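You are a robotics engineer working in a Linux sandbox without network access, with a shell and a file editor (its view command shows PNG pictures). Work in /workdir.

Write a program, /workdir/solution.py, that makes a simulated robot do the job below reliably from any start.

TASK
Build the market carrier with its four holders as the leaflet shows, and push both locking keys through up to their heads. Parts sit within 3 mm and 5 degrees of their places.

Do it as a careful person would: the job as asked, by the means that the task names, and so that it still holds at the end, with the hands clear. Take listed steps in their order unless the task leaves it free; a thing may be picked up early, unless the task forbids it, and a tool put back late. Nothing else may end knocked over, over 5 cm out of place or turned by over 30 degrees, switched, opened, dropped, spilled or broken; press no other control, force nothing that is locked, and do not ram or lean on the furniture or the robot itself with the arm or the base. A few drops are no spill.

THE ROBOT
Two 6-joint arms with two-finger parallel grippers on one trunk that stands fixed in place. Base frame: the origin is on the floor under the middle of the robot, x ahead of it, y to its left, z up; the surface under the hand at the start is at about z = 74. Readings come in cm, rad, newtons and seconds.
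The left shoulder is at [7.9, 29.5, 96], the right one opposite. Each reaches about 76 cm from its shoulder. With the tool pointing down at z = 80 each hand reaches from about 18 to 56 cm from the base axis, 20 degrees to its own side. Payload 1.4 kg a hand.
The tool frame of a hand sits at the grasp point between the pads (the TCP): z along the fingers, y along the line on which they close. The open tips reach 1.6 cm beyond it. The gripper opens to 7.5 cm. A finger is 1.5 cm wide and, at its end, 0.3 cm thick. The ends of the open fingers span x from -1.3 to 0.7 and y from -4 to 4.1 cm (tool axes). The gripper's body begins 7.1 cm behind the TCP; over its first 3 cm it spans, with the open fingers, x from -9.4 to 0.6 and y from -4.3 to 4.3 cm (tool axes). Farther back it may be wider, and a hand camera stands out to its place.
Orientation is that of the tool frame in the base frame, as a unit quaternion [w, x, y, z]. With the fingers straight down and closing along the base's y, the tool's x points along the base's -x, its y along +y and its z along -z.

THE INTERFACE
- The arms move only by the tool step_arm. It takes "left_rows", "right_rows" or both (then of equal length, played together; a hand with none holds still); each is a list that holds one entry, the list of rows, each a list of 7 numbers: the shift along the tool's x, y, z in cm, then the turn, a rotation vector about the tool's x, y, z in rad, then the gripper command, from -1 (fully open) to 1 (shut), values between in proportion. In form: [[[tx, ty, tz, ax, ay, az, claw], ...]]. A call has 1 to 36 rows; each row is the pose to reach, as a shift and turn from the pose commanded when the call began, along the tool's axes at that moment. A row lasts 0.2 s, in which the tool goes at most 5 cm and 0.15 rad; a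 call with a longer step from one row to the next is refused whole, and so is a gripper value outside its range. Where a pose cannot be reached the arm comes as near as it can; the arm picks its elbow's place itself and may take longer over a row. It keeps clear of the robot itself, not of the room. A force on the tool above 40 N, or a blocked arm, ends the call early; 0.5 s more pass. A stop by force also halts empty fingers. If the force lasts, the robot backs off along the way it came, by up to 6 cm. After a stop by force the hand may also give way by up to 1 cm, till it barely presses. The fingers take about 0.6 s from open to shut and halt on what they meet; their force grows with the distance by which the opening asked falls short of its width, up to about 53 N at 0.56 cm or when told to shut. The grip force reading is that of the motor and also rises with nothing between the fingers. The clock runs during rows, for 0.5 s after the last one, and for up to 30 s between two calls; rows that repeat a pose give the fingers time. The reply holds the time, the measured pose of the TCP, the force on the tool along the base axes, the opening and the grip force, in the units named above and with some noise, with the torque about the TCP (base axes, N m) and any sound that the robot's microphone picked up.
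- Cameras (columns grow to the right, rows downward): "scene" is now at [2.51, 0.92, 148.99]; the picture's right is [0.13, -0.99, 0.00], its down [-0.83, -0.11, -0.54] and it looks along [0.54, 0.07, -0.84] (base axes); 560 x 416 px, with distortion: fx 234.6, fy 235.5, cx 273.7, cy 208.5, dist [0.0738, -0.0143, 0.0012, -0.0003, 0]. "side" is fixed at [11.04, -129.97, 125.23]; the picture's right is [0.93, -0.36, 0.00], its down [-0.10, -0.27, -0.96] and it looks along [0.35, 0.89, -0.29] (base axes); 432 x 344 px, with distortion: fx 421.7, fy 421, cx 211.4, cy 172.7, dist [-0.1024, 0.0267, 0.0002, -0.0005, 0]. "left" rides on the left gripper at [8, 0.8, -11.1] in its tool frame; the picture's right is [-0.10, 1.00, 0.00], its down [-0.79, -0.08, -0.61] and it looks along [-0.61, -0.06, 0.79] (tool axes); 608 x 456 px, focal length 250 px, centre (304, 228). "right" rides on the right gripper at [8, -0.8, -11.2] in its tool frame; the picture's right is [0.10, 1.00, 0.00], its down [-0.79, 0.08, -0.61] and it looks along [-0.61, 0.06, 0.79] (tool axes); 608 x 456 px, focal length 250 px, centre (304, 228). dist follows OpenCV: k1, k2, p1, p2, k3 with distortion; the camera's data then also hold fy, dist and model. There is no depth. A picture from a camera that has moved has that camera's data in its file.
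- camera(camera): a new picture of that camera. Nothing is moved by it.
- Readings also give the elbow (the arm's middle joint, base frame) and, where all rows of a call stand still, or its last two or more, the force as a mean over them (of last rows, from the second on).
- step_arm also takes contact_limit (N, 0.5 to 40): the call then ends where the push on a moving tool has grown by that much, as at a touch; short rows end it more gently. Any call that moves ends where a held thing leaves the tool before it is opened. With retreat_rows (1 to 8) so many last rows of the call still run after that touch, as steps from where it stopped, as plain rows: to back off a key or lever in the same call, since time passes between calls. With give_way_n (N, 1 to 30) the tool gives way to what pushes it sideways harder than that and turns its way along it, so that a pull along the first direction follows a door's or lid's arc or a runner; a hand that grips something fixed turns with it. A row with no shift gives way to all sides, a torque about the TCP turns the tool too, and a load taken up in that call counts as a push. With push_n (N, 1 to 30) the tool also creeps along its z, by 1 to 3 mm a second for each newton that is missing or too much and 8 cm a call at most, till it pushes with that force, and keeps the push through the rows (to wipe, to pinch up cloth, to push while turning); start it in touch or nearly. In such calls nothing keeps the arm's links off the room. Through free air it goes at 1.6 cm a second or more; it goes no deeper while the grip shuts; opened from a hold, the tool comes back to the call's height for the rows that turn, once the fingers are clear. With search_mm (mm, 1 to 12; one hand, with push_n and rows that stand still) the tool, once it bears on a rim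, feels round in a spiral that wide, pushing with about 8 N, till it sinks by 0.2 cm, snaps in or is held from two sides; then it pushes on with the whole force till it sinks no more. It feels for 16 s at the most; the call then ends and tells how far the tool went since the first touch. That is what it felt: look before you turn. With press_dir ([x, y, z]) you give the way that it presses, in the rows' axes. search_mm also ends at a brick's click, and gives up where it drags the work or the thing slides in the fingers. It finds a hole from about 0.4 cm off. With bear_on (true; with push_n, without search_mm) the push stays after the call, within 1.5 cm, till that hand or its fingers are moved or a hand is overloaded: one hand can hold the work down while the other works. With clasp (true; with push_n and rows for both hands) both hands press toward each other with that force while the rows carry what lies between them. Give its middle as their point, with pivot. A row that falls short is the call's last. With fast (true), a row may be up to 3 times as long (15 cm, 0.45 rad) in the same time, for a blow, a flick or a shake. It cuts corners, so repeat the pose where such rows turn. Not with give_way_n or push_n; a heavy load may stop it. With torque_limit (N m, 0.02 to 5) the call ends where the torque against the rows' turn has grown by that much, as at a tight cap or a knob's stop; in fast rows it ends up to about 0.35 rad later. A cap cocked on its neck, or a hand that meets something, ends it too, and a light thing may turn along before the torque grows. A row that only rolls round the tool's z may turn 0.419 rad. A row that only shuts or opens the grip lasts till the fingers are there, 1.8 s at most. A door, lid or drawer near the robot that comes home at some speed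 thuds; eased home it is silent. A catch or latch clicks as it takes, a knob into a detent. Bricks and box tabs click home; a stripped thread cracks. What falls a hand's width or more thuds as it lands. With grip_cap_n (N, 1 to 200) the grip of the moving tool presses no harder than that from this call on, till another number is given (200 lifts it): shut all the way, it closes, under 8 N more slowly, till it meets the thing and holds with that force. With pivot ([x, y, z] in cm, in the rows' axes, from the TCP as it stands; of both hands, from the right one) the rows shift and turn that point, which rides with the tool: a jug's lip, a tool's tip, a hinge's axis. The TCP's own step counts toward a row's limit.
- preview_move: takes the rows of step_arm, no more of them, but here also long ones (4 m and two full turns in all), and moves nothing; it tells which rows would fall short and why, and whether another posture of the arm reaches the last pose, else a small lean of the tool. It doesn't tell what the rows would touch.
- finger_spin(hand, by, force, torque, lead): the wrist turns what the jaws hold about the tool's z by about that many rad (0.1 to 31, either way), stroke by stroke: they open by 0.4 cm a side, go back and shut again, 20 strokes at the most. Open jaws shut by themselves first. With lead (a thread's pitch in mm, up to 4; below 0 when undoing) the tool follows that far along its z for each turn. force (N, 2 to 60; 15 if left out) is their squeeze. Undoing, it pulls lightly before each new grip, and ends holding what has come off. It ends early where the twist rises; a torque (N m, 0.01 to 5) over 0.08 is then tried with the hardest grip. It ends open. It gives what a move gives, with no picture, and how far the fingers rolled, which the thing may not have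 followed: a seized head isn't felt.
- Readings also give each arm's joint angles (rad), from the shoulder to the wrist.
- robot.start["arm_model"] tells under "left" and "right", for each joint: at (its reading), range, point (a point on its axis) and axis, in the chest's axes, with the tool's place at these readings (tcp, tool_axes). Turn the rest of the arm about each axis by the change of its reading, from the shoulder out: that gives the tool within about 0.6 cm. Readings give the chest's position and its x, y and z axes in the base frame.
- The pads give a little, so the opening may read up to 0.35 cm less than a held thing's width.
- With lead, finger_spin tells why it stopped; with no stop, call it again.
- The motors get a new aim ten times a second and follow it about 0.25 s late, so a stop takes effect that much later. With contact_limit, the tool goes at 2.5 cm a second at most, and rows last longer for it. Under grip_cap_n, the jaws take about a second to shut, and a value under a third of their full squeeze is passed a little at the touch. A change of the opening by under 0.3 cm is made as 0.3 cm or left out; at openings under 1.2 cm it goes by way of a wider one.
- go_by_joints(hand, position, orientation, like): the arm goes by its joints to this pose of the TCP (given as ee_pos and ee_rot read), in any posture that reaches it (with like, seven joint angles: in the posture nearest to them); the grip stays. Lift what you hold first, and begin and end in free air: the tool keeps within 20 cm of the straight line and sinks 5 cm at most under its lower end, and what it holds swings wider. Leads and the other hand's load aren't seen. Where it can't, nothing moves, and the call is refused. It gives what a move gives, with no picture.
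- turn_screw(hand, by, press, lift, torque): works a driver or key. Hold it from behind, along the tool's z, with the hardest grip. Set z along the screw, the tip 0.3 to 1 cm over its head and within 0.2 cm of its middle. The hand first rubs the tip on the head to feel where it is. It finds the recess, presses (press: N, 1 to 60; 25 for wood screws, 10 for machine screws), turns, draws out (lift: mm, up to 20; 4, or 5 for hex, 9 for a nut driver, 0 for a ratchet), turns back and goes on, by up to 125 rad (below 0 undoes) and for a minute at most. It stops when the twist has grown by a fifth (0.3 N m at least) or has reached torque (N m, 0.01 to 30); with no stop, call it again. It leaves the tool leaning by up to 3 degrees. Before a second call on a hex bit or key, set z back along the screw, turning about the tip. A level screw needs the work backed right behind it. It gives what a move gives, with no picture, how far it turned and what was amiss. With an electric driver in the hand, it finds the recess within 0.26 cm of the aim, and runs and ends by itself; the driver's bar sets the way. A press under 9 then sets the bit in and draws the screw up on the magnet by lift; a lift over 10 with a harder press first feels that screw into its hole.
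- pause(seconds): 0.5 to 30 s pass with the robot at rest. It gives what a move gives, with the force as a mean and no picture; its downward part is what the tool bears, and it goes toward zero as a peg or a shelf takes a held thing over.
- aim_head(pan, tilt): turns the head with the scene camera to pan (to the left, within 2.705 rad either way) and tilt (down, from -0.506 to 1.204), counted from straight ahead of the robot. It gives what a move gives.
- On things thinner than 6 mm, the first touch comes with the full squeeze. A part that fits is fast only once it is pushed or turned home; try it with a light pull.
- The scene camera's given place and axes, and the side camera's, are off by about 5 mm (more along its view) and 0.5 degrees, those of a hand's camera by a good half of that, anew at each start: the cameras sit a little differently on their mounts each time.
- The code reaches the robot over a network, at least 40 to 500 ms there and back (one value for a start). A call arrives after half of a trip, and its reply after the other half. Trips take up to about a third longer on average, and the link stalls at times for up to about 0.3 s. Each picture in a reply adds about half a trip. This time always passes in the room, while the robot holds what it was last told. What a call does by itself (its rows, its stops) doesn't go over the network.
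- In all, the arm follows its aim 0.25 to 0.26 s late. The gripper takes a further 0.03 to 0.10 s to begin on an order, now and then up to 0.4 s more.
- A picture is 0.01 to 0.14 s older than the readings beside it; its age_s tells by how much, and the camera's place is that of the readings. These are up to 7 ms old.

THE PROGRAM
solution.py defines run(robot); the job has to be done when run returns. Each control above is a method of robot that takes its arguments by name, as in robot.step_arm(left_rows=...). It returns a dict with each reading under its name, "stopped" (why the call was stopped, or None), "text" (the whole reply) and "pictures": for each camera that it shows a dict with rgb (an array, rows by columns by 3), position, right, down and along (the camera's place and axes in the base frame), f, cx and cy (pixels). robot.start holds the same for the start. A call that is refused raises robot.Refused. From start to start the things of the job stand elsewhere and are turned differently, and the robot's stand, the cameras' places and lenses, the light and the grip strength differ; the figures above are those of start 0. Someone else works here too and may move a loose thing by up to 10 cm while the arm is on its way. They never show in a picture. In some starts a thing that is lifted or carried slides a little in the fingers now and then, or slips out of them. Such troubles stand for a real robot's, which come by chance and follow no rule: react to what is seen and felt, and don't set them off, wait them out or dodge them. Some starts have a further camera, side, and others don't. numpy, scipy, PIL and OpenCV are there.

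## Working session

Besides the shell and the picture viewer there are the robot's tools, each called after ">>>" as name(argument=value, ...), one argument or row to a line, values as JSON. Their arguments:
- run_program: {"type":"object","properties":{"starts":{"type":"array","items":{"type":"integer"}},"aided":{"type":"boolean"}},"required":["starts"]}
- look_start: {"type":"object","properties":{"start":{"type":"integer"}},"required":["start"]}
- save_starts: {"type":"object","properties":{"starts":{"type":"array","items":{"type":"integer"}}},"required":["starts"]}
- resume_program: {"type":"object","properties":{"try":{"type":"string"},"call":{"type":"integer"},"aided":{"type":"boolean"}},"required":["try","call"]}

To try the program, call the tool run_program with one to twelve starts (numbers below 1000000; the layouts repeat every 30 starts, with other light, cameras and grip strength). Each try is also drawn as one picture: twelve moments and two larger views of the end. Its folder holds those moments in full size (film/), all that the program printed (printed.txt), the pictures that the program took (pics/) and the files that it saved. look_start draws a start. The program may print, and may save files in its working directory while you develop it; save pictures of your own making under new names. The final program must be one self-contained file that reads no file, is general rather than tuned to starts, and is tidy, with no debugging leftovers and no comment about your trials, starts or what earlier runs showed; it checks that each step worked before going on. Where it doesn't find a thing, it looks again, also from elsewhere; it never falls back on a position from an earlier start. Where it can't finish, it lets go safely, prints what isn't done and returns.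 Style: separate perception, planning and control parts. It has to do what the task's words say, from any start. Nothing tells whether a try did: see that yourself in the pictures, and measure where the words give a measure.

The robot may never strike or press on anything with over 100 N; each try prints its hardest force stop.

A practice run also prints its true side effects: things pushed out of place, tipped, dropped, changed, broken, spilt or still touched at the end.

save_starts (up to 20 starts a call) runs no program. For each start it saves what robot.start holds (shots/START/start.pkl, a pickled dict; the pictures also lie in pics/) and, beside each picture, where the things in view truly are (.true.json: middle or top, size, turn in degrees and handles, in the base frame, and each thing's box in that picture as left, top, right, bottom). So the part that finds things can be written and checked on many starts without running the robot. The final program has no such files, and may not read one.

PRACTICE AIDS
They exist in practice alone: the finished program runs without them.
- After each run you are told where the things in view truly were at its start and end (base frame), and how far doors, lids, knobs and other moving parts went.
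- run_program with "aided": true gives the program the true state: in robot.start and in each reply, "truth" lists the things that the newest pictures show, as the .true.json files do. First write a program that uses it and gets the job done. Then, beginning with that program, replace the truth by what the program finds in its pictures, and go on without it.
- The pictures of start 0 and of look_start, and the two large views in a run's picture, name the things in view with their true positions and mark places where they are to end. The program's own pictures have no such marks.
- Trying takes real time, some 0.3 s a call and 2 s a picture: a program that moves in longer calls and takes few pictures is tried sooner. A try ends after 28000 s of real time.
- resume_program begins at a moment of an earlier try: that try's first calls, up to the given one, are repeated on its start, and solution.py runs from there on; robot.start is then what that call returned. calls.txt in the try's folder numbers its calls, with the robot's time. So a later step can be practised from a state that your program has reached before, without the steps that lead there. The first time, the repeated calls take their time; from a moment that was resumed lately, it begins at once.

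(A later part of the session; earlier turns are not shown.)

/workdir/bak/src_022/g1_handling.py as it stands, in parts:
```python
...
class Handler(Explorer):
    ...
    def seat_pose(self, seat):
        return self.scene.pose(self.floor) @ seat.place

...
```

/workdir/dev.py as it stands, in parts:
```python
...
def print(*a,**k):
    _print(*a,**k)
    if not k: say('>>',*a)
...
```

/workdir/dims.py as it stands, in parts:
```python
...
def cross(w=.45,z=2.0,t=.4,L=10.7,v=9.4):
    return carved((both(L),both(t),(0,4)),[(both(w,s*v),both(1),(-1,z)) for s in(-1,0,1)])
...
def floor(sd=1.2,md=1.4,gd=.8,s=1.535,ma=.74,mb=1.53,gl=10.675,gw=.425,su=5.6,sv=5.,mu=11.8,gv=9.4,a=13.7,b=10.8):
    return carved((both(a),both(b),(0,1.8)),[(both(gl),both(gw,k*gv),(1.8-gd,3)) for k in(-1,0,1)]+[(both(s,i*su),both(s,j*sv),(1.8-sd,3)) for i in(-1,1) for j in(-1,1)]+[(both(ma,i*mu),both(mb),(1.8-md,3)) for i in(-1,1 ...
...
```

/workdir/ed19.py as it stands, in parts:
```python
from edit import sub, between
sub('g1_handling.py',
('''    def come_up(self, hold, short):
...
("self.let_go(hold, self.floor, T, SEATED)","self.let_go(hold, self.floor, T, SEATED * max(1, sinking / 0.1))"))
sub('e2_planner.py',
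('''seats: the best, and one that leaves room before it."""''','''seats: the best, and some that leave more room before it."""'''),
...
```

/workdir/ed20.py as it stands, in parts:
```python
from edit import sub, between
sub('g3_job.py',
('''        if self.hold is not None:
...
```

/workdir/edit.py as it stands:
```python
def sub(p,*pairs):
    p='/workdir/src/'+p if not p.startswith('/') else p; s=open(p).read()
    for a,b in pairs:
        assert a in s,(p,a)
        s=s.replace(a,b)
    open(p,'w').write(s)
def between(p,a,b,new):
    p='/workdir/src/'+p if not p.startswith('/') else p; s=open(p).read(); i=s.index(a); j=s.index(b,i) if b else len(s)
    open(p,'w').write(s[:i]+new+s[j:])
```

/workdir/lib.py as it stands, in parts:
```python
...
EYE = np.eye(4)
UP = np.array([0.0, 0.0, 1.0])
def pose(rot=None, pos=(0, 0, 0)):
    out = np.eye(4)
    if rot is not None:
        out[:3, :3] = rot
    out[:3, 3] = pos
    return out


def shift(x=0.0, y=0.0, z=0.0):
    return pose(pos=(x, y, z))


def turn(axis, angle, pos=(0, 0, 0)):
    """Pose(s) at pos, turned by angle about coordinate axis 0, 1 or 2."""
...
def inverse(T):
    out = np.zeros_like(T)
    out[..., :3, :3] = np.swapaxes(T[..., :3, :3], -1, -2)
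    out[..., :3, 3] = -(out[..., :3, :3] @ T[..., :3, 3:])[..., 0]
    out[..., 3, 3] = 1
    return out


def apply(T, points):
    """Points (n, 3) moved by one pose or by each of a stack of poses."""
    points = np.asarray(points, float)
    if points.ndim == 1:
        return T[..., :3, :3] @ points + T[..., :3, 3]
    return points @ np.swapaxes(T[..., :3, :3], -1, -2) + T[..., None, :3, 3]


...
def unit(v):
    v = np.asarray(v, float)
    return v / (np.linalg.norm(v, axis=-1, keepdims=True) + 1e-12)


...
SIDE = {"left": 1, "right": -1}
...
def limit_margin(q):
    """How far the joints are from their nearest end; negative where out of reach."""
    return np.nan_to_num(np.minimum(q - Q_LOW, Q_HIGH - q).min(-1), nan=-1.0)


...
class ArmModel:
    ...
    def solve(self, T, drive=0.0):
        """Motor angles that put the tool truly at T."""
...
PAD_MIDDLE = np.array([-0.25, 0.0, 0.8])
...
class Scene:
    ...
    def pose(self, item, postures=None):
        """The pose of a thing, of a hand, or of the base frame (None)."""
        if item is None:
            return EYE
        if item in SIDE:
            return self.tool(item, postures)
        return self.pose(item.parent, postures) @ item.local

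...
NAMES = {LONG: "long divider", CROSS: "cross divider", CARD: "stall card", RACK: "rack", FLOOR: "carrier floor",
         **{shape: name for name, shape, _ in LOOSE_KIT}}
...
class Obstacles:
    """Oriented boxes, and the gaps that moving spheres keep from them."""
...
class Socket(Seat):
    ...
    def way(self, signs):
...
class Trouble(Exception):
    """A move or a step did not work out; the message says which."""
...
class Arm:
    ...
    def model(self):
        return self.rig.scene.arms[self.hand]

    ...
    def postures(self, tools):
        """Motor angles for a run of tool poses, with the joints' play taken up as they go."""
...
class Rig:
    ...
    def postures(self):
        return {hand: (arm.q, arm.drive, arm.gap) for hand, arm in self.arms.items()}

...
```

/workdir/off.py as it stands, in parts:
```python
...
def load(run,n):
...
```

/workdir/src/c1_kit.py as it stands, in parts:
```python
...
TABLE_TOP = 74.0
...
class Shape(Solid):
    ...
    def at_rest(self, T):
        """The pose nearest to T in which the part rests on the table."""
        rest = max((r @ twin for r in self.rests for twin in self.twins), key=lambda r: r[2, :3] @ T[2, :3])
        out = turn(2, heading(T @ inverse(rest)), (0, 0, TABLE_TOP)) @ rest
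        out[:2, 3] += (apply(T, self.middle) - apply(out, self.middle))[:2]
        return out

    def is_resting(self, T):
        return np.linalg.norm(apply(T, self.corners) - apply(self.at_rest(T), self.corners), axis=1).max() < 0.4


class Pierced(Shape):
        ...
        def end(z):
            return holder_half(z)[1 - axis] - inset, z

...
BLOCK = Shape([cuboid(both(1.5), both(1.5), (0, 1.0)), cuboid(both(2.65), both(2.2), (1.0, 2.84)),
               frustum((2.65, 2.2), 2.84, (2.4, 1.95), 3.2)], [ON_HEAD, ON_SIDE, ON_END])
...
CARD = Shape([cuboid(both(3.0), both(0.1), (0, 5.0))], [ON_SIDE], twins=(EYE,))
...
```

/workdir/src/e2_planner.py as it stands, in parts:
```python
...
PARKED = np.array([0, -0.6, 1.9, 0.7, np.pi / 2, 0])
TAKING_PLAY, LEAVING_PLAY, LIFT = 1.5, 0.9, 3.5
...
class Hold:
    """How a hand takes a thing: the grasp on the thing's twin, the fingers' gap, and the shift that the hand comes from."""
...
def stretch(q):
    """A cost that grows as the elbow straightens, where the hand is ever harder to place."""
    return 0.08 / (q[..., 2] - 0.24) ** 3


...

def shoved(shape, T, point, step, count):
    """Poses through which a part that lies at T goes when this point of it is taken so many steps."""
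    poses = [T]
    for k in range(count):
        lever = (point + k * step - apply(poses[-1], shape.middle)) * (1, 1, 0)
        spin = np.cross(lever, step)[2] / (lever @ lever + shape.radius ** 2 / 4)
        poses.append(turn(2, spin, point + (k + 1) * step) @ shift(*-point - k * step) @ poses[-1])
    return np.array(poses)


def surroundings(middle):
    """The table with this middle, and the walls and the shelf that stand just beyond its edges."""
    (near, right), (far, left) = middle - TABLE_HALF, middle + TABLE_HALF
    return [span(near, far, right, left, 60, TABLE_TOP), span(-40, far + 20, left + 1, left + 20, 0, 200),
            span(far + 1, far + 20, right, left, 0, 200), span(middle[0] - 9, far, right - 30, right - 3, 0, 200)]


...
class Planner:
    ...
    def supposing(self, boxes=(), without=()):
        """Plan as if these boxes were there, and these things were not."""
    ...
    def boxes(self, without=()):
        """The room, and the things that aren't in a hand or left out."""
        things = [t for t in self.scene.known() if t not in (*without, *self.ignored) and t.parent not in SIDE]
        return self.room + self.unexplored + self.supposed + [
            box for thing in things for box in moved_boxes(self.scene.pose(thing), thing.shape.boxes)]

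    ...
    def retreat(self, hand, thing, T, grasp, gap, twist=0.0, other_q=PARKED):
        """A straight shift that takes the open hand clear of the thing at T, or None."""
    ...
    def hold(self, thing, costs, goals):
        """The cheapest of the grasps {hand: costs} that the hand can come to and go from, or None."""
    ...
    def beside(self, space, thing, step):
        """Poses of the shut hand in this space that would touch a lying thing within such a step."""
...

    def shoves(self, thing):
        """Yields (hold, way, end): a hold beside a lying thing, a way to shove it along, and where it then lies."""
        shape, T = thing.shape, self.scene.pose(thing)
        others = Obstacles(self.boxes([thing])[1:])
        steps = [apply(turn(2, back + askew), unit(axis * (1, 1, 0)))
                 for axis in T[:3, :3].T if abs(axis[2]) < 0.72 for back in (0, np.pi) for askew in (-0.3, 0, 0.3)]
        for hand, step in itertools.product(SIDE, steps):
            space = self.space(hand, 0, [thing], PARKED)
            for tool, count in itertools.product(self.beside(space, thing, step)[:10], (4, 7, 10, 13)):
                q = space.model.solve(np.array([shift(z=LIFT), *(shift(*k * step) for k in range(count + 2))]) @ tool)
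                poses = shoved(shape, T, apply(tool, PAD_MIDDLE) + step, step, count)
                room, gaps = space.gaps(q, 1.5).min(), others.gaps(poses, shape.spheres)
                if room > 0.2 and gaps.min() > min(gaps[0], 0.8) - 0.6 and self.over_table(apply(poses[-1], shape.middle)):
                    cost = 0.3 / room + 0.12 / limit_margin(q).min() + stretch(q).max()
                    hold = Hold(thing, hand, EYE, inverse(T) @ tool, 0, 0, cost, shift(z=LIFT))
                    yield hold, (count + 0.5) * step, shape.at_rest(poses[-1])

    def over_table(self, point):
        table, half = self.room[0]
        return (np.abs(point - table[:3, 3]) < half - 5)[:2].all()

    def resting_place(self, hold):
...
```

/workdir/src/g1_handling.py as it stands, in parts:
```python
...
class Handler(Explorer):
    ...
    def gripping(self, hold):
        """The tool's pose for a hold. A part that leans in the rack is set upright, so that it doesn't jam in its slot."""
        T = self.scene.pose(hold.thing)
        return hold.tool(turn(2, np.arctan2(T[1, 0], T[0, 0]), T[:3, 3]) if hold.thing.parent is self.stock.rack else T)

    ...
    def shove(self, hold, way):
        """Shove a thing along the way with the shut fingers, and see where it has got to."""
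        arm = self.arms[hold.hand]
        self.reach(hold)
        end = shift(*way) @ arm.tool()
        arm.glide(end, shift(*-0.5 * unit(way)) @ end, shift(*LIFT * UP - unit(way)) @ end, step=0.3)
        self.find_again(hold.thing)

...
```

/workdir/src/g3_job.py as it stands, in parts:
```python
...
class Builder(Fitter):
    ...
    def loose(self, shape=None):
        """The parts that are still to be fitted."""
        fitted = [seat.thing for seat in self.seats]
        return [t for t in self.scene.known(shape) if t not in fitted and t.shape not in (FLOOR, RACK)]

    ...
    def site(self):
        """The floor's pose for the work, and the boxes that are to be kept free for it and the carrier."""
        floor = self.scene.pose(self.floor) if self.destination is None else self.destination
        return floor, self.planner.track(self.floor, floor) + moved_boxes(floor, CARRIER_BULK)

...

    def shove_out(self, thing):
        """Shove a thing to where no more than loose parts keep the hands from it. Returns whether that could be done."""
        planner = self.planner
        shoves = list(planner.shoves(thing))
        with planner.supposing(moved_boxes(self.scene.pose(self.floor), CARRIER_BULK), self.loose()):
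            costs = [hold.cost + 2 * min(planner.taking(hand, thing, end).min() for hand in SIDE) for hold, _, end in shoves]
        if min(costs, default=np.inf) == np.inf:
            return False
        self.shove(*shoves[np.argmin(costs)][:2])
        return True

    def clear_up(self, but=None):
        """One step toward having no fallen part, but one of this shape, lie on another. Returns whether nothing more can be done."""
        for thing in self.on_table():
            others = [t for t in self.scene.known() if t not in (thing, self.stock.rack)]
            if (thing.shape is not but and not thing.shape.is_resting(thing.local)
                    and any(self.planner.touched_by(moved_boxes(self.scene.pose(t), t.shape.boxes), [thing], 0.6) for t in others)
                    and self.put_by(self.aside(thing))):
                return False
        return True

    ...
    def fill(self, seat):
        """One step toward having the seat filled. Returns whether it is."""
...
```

```bash
cd /workdir && sed -n '/^class Shape/,/^class Pierced/p' src/c1_kit.py && cat > ed21.py <<'E'
from edit import sub, between
between('e2_planner.py',"def shoved(","def surroundings(",'''def shoved(shape, T, point, step, count, readiness):
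    """Poses through which a part that lies at T goes when this point of it is taken so many steps; it turns with that readiness."""
    poses = [T]
    for k in range(count):
        lever = (point + k * step - apply(poses[-1], shape.middle)) * (1, 1, 0)
        spin = readiness * np.cross(lever, step)[2] / (lever @ lever + shape.radius ** 2 / 4)
        poses.append(turn(2, spin, point + (k + 1) * step) @ shift(*-point - k * step) @ poses[-1])
    return np.array(poses)


''')
between('e2_planner.py',"    def shoves(self, thing):","    def over_table(self",'''    def shoves(self, thing):
        """Yields (hold, way, ends): a hold beside a lying thing, a way to shove it along, and poses at which it may end."""
        shape, T = thing.shape, self.scene.pose(thing)
        others = Obstacles(self.boxes([thing])[1:])
        steps = [apply(turn(2, back + askew), unit(axis * (1, 1, 0)))
                 for axis in T[:3, :3].T if abs(axis[2]) < 0.72 for back in (0, np.pi) for askew in (-0.35, 0, 0.35)]
        for hand, step in itertools.product(SIDE, steps):
            space = self.space(hand, 0, [thing], PARKED)
            for tool in self.beside(space, thing, step)[:8]:
                coming = self.retreat(hand, thing, T, inverse(T) @ tool, 0)
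                for count in (4, 7, 10, 13) if coming is not None else ():
                    q = space.model.solve(np.array([shift(*k * step) for k in range(count + 2)]) @ tool)
                    poses = np.array([shoved(shape, T, apply(tool, PAD_MIDDLE) + step, step, count, k) for k in (1, 0.6)])
                    room = min(space.gaps(q, 1.5).min(), space.gaps(space.model.solve(coming @ shift(*count * step) @ tool))[0])
                    gaps = others.gaps(poses[0], shape.spheres)
                    if room < 0.2 or gaps.min() < min(gaps[0], 0.8) - 0.6 or not self.over_table(apply(poses[:, -1], shape.middle)):
                        break
                    cost = 0.3 / room + 0.12 / limit_margin(q).min() + stretch(q).max()
                    yield Hold(thing, hand, EYE, inverse(T) @ tool, 0, 0, cost, coming), (count + 0.5) * step, poses[:, -1]

''')
sub('e2_planner.py',('''    def over_table(self, point):
        table, half = self.room[0]
        return (np.abs(point - table[:3, 3]) < half - 5)[:2].all()''','''    def over_table(self, points):
        table, half = self.room[0]
        return (np.abs(points - table[:3, 3]) < half - 4)[..., :2].all()'''))
between('g3_job.py',"    def shove_out(","    def clear_up(",'''    def shove_out(self, thing):
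        """Shove a thing to where no more than loose parts keep the hands from it. Returns whether that could be done."""
        def taking(end):
            return min(8, *(self.planner.taking(hand, thing, thing.shape.at_rest(end)).min() for hand in SIDE))

        shoves = list(self.planner.shoves(thing))
        with self.planner.supposing(self.site()[1], self.loose()):
            takings = np.array([np.mean([taking(end) for end in ends]) for _, _, ends in shoves])
        if not (takings < 8).any():
            return False
        costs = np.where(takings < 8, 2 * takings, np.inf) + [hold.cost for hold, _, _ in shoves]
        self.shove(*shoves[costs.argmin()][:2])
        return True

''')
sub('g1_handling.py',("shift(*-0.5 * unit(way)) @ end, shift(*LIFT * UP - unit(way)) @ end, step=0.3)","*(away @ shift(*-0.5 * unit(way)) @ end for away in (EYE, hold.coming)), step=0.3)"))
E
python3 ed21.py && python3 lint.py && cat > mc.py <<'E'
# offline: drop the next part at random, and walk the plans till it is in its seat
from off import *
import time,re
seed=int(sys.argv[1]); rng=np.random.default_rng(seed); kinds=sys.argv[3:]
def case():
    while True:
        f=rng.choice(sorted(glob.glob('runs/02[78]*/s*.pkl'))); x=load(f.split('/')[1],int(f[-8:-4]))
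        seat=next((s for s in x.seats if s.thing is None),None)
        if seat is None or x.scene.pose(x.floor)[0,3]>50 or seat.shape is CARD or (kinds and NAMES[seat.shape].split()[-1] not in kinds): continue
        th=x.loose(seat.shape); th=th[rng.integers(len(th))]; sh=th.shape
        if not sh.is_resting(x.scene.pose(th)) and th.parent is None: continue
        a,b=x.scene.pose(th)[:2,3],x.seat_pose(seat)[:2,3]; O=Obstacles(x.planner.boxes([th])[1:])
        for _ in range(200):
            p=a+(b-a)*rng.uniform(0,.7)+rng.normal(size=2)*5; R=sh.rests[rng.integers(len(sh.rests))]@sh.twins[rng.integers(len(sh.twins))]
            if apply(R,sh.middle)[2]>1.45*min(apply(r,sh.middle)[2] for r in sh.rests) and sh is not BLOCK: continue
            T=turn(2,rng.uniform(0,7),(*p,TABLE_TOP))@shift(*-apply(R,sh.middle)*(1,1,0))@R
            if O.gaps(T[None],sh.spheres)[0]>-.1 and x.planner.over_table(apply(T,sh.middle)):
                th.parent,th.local=None,T; return x,seat,th,f[5:-4]
def walk(x,seat,th):
    out=[]
    def reach(h):
        q=x.scene.arms[h.hand].solve(h.coming@x.gripping(h)); sp=x.planner.space(h.hand,h.gap,other_q=PARKED)
        if sp.gaps(q)[0]<-.5: x.planner.shunned[h.hand].append(x.scene.arms[h.hand].tool(q)); raise Trouble('path')
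    def sd(h,s): out.append('set%s%s%.0f'%('' if h.thing is th else '-'+h.thing.name[-3:],h.hand[0],h.cost)); h.thing.parent,h.thing.local=None,s
    def ins(h,s): out.append('in%s%.0f'%(h.hand[0],h.cost)); s.thing=h.thing; h.thing.parent,h.thing.local=x.floor,s.place; x.hold=None
    def shove(h,way):
        reach(h); out.append('shove%s'%way[:2].round()); T=h.thing.local; n=int(np.linalg.norm(way))
        h.thing.local=shoved(h.thing.shape,T,apply(h.tool(T),PAD_MIDDLE)+unit(way),unit(way),n,rng.uniform(.5,1.2))[-1]
    x.pick,x.set_down,x.insert,x.shove=reach,sd,ins,shove; x.pass_on=lambda *a:out.append('pass'); x.squeeze_home=lambda s:None
    fails=0
    for _ in range(10):
        try:
            x.fill(next(s for s in x.seats if s.thing is None))
            if th.parent is x.floor: return True,out
        except Trouble as e:
            out.append('!'+str(e)[:12]); fails+=1
            if fails>1: break
    return False,out
if __name__=='__main__':
  for k in range(int(sys.argv[2])):
    rng=np.random.default_rng(seed+k); x,seat,th,name=case(); t0=time.time(); T=th.local
    for h in SIDE: x.arms[h].q=PARKED
    x.scene.postures=x.rig.postures()
    ok,out=walk(x,seat,th)
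    print('ok  ' if ok else 'FAIL',seed+k,th.name.split()[-1],apply(T,th.shape.middle)[:2].round(),'z',T[:3,2].round(1),'fl',x.floor.local[:2,3].round(),' '.join(out),'%.0fs'%(time.time()-t0),flush=True)
E
export OMP_NUM_THREADS=1 OPENBLAS_NUM_THREADS=1; (timeout 560 python3 mc.py 0 60 > mca.txt 2>&1 &) ; timeout 560 python3 mc.py 100 60 > mcb.txt 2>&1; cat mca.txt mcb.txt | awk '{print $3,$1}' | sort | uniq -c; grep -h "FAIL\|Error" mca.txt mcb.txt
```

```text
class Shape(Solid):
    """A kind of part: its edges to see it by, and its bulk to keep clear of.

    A part stands on z = 0 of its own frame. Falls are the other ways in which it can lie.
    """

    def __init__(self, pieces, falls=(), boxes=None, twins=(EYE, HALF_TURN)):
        super().__init__(pieces)
        self.twins = twins
        self.boxes = boxes or [box_around(self.corners)]
        self.edges, self.directions = self.creases(min(0.45, self.radius / 14))
        picks = np.random.default_rng(0).uniform(self.low, self.high, (3000, 3))
        depths = self.distance(picks)
        self.weight = 0.006 * np.prod(self.high - self.low) * (depths < 0).mean()
        inner = picks[depths < 0.5 * depths.min()]
        self.inner = inner[spread_out(inner, 30)]
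        outline = self.edges[spread_out(self.edges, int(8 * self.radius) + 20)]
        self.spheres = np.c_[outline, np.full(len(outline), 0.15)]
        self.wobble = wobble(self.high - self.middle)
        self.rests = [self.laid(T) for T in (EYE, *falls)]
        self.stable = [T for T in self.rests if self.steadiness(T) > 0.13]

    def laid(self, T):
        """The pose T, lifted so that the part touches z = 0."""
        return shift(z=-apply(T, self.corners)[:, 2].min()) @ T

    def steadiness(self, T):
        """The half width of the foot on which the part stands in the pose T, over the height of its middle."""
        corners = apply(T, self.corners)
        return np.ptp(corners[corners[:, 2] < 0.05, :2], axis=0).min() / 2 / apply(T, self.middle)[2]

    def at_rest(self, T):
        """The pose nearest to T in which the part rests on the table."""
        rest = max((r @ twin for r in self.rests for twin in self.twins), key=lambda r: r[2, :3] @ T[2, :3])
        out = turn(2, heading(T @ inverse(rest)), (0, 0, TABLE_TOP)) @ rest
        out[:2, 3] += (apply(T, self.middle) - apply(out, self.middle))[:2]
        return out

    def is_resting(self, T):
        return np.linalg.norm(apply(T, self.corners) - apply(self.at_rest(T), self.corners), axis=1).max() < 0.4


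class Pierced(Shape):
undefined set() set() unused set() long lines 2
      1  ^^^^^^
      1  ok,out=walk(x,seat,th)
      1  self.fetch(seat)
      1  self.insert(self.hold,
      1  ~~~~^^^^^^^^^^^
      1  ~~~~~~^^^^^^^^^^^^^^^^^^^^^^^^^^^^^^^^^^^^^^^^^^^^^
      1  ~~~~~~~~^^^^^^^^^^^^^^^^^^^^^^^^^^^^^^^^^^^^^^^^^^^^^^
      1  ~~~~~~~~~~^^^^^^
      1  ~~~~~~~~~~~^^^^^^^^^^^^^^^^^
      6 line File
      1 min(holds, return
      1 object AttributeError:
      1 out.append('in%s%.0f'%(h.hand[0],h.cost)); def
      1 recent Traceback
      1 s x.fill(next(s
AttributeError: 'NoneType' object has no attribute 'hand'
```

```bash
cd /workdir && ls && wc -l src/*.py && cat mc.py
```

```text
b1.py
b2.py
b3.py
b4.py
bak
c2.py
c3.py
cal0.py
cal2.pkl
cams6.pkl
cams6b.pkl
cat.py
chk.py
ctl0.py
d1.py
d2.py
d3.py
d4.py
dev.py
dfit.py
dims.py
e.py
ed.py
ed1.py
ed10.py
ed11.py
ed12.py
ed13.py
ed14.py
ed15.py
ed16.py
ed17.py
ed18.py
ed19.py
ed2.py
ed20.py
ed21.py
ed3.py
ed4.py
ed5.py
ed6.py
ed7.py
ed8.py
ed9.py
edit.py
exp_base.py
fake.py
fl1.py
fl2.py
gr.py
grmodel.py
h1.py
h2.py
k1.py
kfit.py
kfit2.py
kin.py
l1.py
l2.py
lag2.py
lagscan.py
lib.py
lift.py
lint.py
log.pkl
m1.py
m2.py
m3.py
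m4.py
main0.py
mc.py
mca.txt
mcb.txt
mkexp.sh
mont.py
off.py
ov.py
p1.py
p2.py
p3.py
p4.py
p4a.txt
p4b.txt
p5.py
p6.py
p7.py
p8.py
p8a.txt
p8b.txt
pics
plot.py
room.py
rs.py
runs
s1.py
s2.py
s3.py
shots
sol_survey.py
solution.py
src
start0
sv.py
sw1.py
sw2.py
t.py
t1.py
t2.py
t3.py
tools.py
tr.sh
trace.pkl
up.py
v
v.jpg
w.sh
   119 src/a_geometry.py
   174 src/b_arm.py
    97 src/c0_shape.py
   183 src/c1_kit.py
   220 src/d0_vision.py
   230 src/d1_scene.py
   292 src/d2_finder.py
    86 src/d3_stock.py
   145 src/e0_collision.py
   112 src/e1_grasps.py
   128 src/e1b_seats.py
   435 src/e2_planner.py
   219 src/f0_arm.py
   169 src/g0_survey.py
   174 src/g1_handling.py
   168 src/g2_fitting.py
   289 src/g3_job.py
  3240 total
# offline: drop the next part at random, and walk the plans till it is in its seat
from off import *
import time,re
seed=int(sys.argv[1]); rng=np.random.default_rng(seed); kinds=sys.argv[3:]
def case():
    while True:
        f=rng.choice(sorted(glob.glob('runs/02[78]*/s*.pkl'))); x=load(f.split('/')[1],int(f[-8:-4]))
        seat=next((s for s in x.seats if s.thing is None),None)
        if seat is None or x.scene.pose(x.floor)[0,3]>50 or seat.shape is CARD or (kinds and NAMES[seat.shape].split()[-1] not in kinds): continue
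        th=x.loose(seat.shape); th=th[rng.integers(len(th))]; sh=th.shape
        if not sh.is_resting(x.scene.pose(th)) and th.parent is None: continue
        a,b=x.scene.pose(th)[:2,3],x.seat_pose(seat)[:2,3]; O=Obstacles(x.planner.boxes([th])[1:])
        for _ in range(200):
            p=a+(b-a)*rng.uniform(0,.7)+rng.normal(size=2)*5; R=sh.rests[rng.integers(len(sh.rests))]@sh.twins[rng.integers(len(sh.twins))]
            if apply(R,sh.middle)[2]>1.45*min(apply(r,sh.middle)[2] for r in sh.rests) and sh is not BLOCK: continue
            T=turn(2,rng.uniform(0,7),(*p,TABLE_TOP))@shift(*-apply(R,sh.middle)*(1,1,0))@R
            if O.gaps(T[None],sh.spheres)[0]>-.1 and x.planner.over_table(apply(T,sh.middle)):
                th.parent,th.local=None,T; return x,seat,th,f[5:-4]
def walk(x,seat,th):
    out=[]
    def reach(h):
        q=x.scene.arms[h.hand].solve(h.coming@x.gripping(h)); sp=x.planner.space(h.hand,h.gap,other_q=PARKED)
        if sp.gaps(q)[0]<-.5: x.planner.shunned[h.hand].append(x.scene.arms[h.hand].tool(q)); raise Trouble('path')
    def sd(h,s): out.append('set%s%s%.0f'%('' if h.thing is th else '-'+h.thing.name[-3:],h.hand[0],h.cost)); h.thing.parent,h.thing.local=None,s
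    def ins(h,s): out.append('in%s%.0f'%(h.hand[0],h.cost)); s.thing=h.thing; h.thing.parent,h.thing.local=x.floor,s.place; x.hold=None
    def shove(h,way):
        reach(h); out.append('shove%s'%way[:2].round()); T=h.thing.local; n=int(np.linalg.norm(way))
        h.thing.local=shoved(h.thing.shape,T,apply(h.tool(T),PAD_MIDDLE)+unit(way),unit(way),n,rng.uniform(.5,1.2))[-1]
    x.pick,x.set_down,x.insert,x.shove=reach,sd,ins,shove; x.pass_on=lambda *a:out.append('pass'); x.squeeze_home=lambda s:None
    fails=0
    for _ in range(10):
        try:
            x.fill(next(s for s in x.seats if s.thing is None))
            if th.parent is x.floor: return True,out
        except Trouble as e:
            out.append('!'+str(e)[:12]); fails+=1
            if fails>1: break
    return False,out
if __name__=='__main__':
  for k in range(int(sys.argv[2])):
    rng=np.random.default_rng(seed+k); x,seat,th,name=case(); t0=time.time(); T=th.local
    for h in SIDE: x.arms[h].q=PARKED
    x.scene.postures=x.rig.postures()
    ok,out=walk(x,seat,th)
    print('ok  ' if ok else 'FAIL',seed+k,th.name.split()[-1],apply(T,th.shape.middle)[:2].round(),'z',T[:3,2].round(1),'fl',x.floor.local[:2,3].round(),' '.join(out),'%.0fs'%(time.time()-t0),flush=True)
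```

```bash
cd /workdir && cat src/g3_job.py
```

```text
# ======================================================================================
# The job: the whole carrier
# ======================================================================================

class Builder(Fitter):
    """Works through the leaflet. Destination is where the floor is yet to be slid to."""

    destination = None

    def loose(self, shape=None):
        """The parts that are still to be fitted."""
        fitted = [seat.thing for seat in self.seats]
        return [t for t in self.scene.known(shape) if t not in fitted and t.shape not in (FLOOR, RACK)]

    def on_table(self):
        return [t for t in self.loose() if t.parent is None]

    def giving(self, thing, seat, T):
        return {hand: self.planner.giving(hand, thing, seat, T) for hand in SIDE}

    def put_by(self, plan):
        """Carry out a plan for putting a thing down elsewhere. Returns whether there was one."""
        if plan:
            self.pick(plan[0])
            self.set_down(*plan)
        return plan is not None

    def site(self):
        """The floor's pose for the work, and the boxes that are to be kept free for it and the carrier."""
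        floor = self.scene.pose(self.floor) if self.destination is None else self.destination
        return floor, self.planner.track(self.floor, floor) + moved_boxes(floor, CARRIER_BULK)

    def aside(self, thing, harmless=lambda: True, reserved=()):
        """A plan for putting a thing out of the carrier's way, ready for its seat; or None."""
        floor, kept = self.site()
        seat = next(seat for seat in self.seats if seat.shape is thing.shape and seat.thing is None)
        with self.planner.supposing(without=self.loose()):
            give = {hand: np.minimum(costs, 6) for hand, costs in self.giving(thing, seat, floor @ seat.place).items()}
        return self.planner.by_way_of_table(thing, give, [*kept, *reserved], harmless)

    def vacate_spot(self, thing):
        """Move a smaller part off a spot where this one could be put aside. Returns whether that could be done."""
        planner, smaller = self.planner, [t for t in self.on_table() if t.shape.radius < thing.shape.radius]
        with planner.supposing(self.site()[1], smaller):
            spots = planner.spots(thing, thing.shape.stable[:1])
        groups = dict.fromkeys(tuple(planner.touched_by(moved_boxes(T, thing.shape.boxes), smaller, 1.6)) for T in spots)
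        for group in sorted(filter(None, groups), key=len)[:8]:
            with planner.supposing(without=group):
                plan = self.aside(thing)
            if plan and any(self.put_by(self.aside(t, reserved=moved_boxes(plan[1], thing.shape.boxes))) for t in group):
                return True
        return False

    def blockers(self, place, works, wanted):
        """A few things near the place whose absence lets works() come true, none of them needless."""
        def works_without(things):
            with self.planner.supposing(without=things):
                return works()

        things = sorted((t for t in self.on_table() if t not in wanted),
                        key=lambda t: np.linalg.norm((self.scene.pose(t)[:3, 3] - place)[:2]) - t.shape.high[2])[:7]
        if not works_without(things):
            return []
        for thing in things[::-1]:
            rest = [t for t in things if t is not thing]
            things = rest if works_without(rest) else things
        return things

    def make_room(self, place, works, wanted=()):
        """Move one of the things that keep works() from being true. Returns whether that could be done."""
        things = self.blockers(place, works, wanted)

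        def harmless():
            with self.planner.supposing(without=things):
                return works()

        return (any(self.put_by(self.aside(thing, harmless)) for thing in things)
                or (len(wanted) < 2 and any(self.free(thing, wanted) for thing in things)))

    def free(self, thing, others=()):
        """Move one of the things that keep the hands from this one, or else shove it. Returns whether that could be done."""
        if self.planner.can_take(thing):
            return False
        if self.make_room(self.scene.pose(thing)[:3, 3], lambda: self.planner.can_take(thing), [thing, *others]):
            return True
        return thing.parent is None and self.shove_out(thing)

    def shove_out(self, thing):
        """Shove a thing to where no more than loose parts keep the hands from it. Returns whether that could be done."""
        def taking(end):
            return min(8, *(self.planner.taking(hand, thing, thing.shape.at_rest(end)).min() for hand in SIDE))

        shoves = list(self.planner.shoves(thing))
        with self.planner.supposing(self.site()[1], self.loose()):
            takings = np.array([np.mean([taking(end) for end in ends]) for _, _, ends in shoves])
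        if not (takings < 8).any():
            return False
        costs = np.where(takings < 8, 2 * takings, np.inf) + [hold.cost for hold, _, _ in shoves]
        self.shove(*shoves[costs.argmin()][:2])
        return True

    def clear_up(self, but=None):
        """One step toward having no fallen part, but one of this shape, lie on another. Returns whether nothing more can be done."""
        for thing in self.on_table():
            others = [t for t in self.scene.known() if t not in (thing, self.stock.rack)]
            if (thing.shape is not but and not thing.shape.is_resting(thing.local)
                    and any(self.planner.touched_by(moved_boxes(self.scene.pose(t), t.shape.boxes), [thing], 0.6) for t in others)
                    and self.put_by(self.aside(thing))):
                return False
        return True

    def draw_in(self):
        """One step toward having the floor within reach. Returns whether nothing more can be done for that."""
        for goal in self.planner.workplaces(self.floor):
            self.destination = goal
            in_way = self.planner.touched_by(self.planner.track(self.floor, goal), self.on_table(), 1.5)
            if not in_way:
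                self.slide_floor(goal)
                break
            thing = max(in_way, key=lambda t: t.shape.radius)
            if self.put_by(self.aside(thing)) or self.free(thing) or self.vacate_spot(thing):
                return False
        self.destination = None
        return True

    def set_out(self):
        """One step toward having the last parts where the carrier won't hem them in. Returns whether they are."""
        with self.planner.supposing(moved_boxes(self.scene.pose(self.floor), CARRIER_BULK), self.loose()):
            hemmed = [t for t in self.on_table() if t.shape in (UPRIGHT, BAR, KEY) and not self.planner.can_take(t)]
        return not any(self.put_by(self.aside(thing)) or (thing.local[2, 2] < 0.9 and self.free(thing)) for thing in hemmed)

    def fill(self, seat):
        """One step toward having the seat filled. Returns whether it is."""
        uppermost = all(s.thing is None or s.shape is seat.shape for s in self.seats[self.seats.index(seat):])
        if seat.thing is not None and uppermost and seat.shape not in SWAY and self.astray(seat):
            seat.thing = None
            raise Trouble(f"a {NAMES[seat.shape]} stands askew")
        if seat.thing is not None:
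            if seat.short > HOME_SLACK / 2:
                self.squeeze_home(seat)
            return seat.short < HOME_SLACK
        if self.clear_up(seat.shape):
            self.fetch(seat)
        return False

    def fit(self, seat, hold, *passing):
        """Take a part and fit it, with the other hand if a pose and a hold for passing it on are given."""
        try:
            self.pick(hold)
            if passing:
                self.pass_on(hold, *passing)
            self.insert(self.hold, seat)
        except Trouble:
            hand = (self.hold or hold).hand
            self.planner.shunned[hand].append(self.arms[hand].tool())
            raise

    def fetch(self, seat):
        """Fit a part into the seat, one that has gone astray first; or else do something that makes that possible."""
        planner, T, things = self.planner, self.seat_pose(seat), self.loose(seat.shape)
        things = [t for t in things if t.parent is self.floor or (t.parent is None and not t.shape.is_resting(t.local))] or things
        give = self.giving(things[0], seat, T)
        if min(costs.min() for costs in give.values()) == np.inf:
            if self.make_room(T[:3, 3], lambda: min(costs.min() for costs in self.giving(things[0], seat, T).values()) < np.inf):
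                return None
            raise Trouble(f"the {things[0].name}'s seat is out of reach")
        holds = [hold for thing in things for hold in [planner.direct(thing, T @ seat.last, give)] if hold]
        if holds:
            return self.fit(seat, min(holds, key=lambda hold: hold.cost))
        if any(self.put_by(planner.by_way_of_table(thing, give)) for thing in things):
            return None
        for thing in things:
            plan = planner.by_way_of_air(thing, T @ seat.last, give)
            if plan:
                return self.fit(seat, *plan)
        onward = {max(SIDE, key=lambda hand: give[hand].min()): grasps(seat.shape).costs}
        if any(map(self.free, things)) or any(self.put_by(planner.by_way_of_table(thing, onward)) for thing in things):
            return None
        raise Trouble(f"no way to take the {things[0].name}")

    def fill_all(self, seats):
        """One step on the first of these seats that isn't filled, or on the last if its part is in hand. Returns whether all are."""
        if self.hold is not None:
            self.insert(self.hold, seats[-1])
        return all(self.fill(seat) for seat in seats)

    def recover(self):
        """After a mishap: free the hands, but for the card, which can't stand, and find what is not where it was."""
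        hold = self.hold
        if hold is not None and self.fingers_hold(hold) and (hold.width > 0.6 or hold.thing not in self.look(hold.hand).misses):
            self.park(OTHER[hold.hand])
            if hold.thing.shape is not CARD:
                self.set_down(hold, self.planner.resting_place(hold))
        elif hold is not None:
            self.hold, arm = None, self.arms[hold.hand]
            self.scene.put(hold.thing, None, self.planner.landing(hold.thing), lying(3, 1))
            if self.planner.space(hold.hand, arm.gap).gaps(arm.model.solve(shift(z=LIFT) @ arm.tool()))[0] > 0.5:
                arm.glide(shift(z=LIFT) @ arm.tool())
            self.find_again(hold.thing)
        self.park_both()
        self.look("scene")
        self.find_again(*(thing for thing in (self.floor, self.stock.rack, *self.loose()) if thing.missed))
        self.search_table()

    def persist(self, step, *arguments):
        """Repeat a step till it tells that it is done, recovering from each mishap."""
        mishaps, trouble, self.excused = 0, None, []
        for _ in range(25):
            try:
                if trouble:
                    self.recover()
                trouble = None
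                if step(*arguments):
                    return
            except Trouble as error:
                print("Mishap:", error)
                mishaps, trouble = mishaps + 1, error
                if mishaps > 8:
                    raise
        raise Trouble("the work makes no headway")

    def misplaced(self):
        """Look the carrier over. Returns the seats whose parts are not in place."""
        self.expect_sway()
        top = apply(self.scene.pose(self.floor), (0, 0, 15))
        for hand, side in SIDE.items():
            self.park_both()
            for way in ((-0.8, 0.3 * side, 0.7), (-0.1, 0.5 * side, 1)):
                self.look_from(hand, top, way, 28)
        return [seat for seat in self.seats if self.astray(seat) or seat.thing.missed]

    def straighten(self, seat):
        """Take hold of the bar and set the handle upright."""
        bar, here = seat.thing, self.scene.pose(seat.thing)
        costs = {hand: (self.planner.rate(hand, bar, [here], TAKING_PLAY) + grasps(BAR).costs)[None] for hand in SIDE}
        hold = self.planner.hold(bar, costs, [])
        if hold is None:
            raise Trouble("no way to take hold of the handle")
        self.grip(hold)
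        arm = self.arms[hold.hand]
        goal = hold.tool(self.planned_pose(seat))
        arm.glide(goal, step=0.2)
        arm.settle(goal, goal[:3, 3])
        self.draw_off(hold, hold.gap)

    def finish(self):
        """One step toward having every part in place. Returns whether all are."""
        wrong = self.misplaced()
        for seat in wrong:
            if seat.shape is BAR:
                self.straighten(seat)
            elif seat.shape is KEY:
                self.check(seat, [])
                self.fill(seat)
            else:
                continue
            return False
        for seat in wrong:
            print(f"Not in place: a {NAMES[seat.shape]}")
        return True

    def build(self):
        self.survey()
        self.search_table()
        self.seats = leaflet_seats(np.sign(self.scene.pose(self.floor)[0, 1]))
        self.persist(self.clear_up)
        self.persist(self.draw_in)
        self.persist(self.set_out)
        for count in range(len(self.seats)):
            self.persist(self.fill_all, self.seats[:count + 1])
        self.persist(self.finish)

    def stand_clear(self):
        """Put down what is held, and take both hands away."""
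        with contextlib.suppress(Trouble):
            if self.hold is not None and self.fingers_hold(self.hold):
                self.set_down(self.hold, self.planner.resting_place(self.hold))
        with contextlib.suppress(Trouble):
            self.park_both()


def run(robot):
    builder = Builder(robot)
    try:
        builder.build()
    except Trouble as trouble:
        left = [NAMES[seat.shape] for seat in builder.seats if seat.thing is None or seat.short > HOME_SLACK]
        print(f"Not finished: {trouble}. Still to be fitted: {', '.join(left) if builder.seats else 'all parts'}.")
    builder.stand_clear()
```

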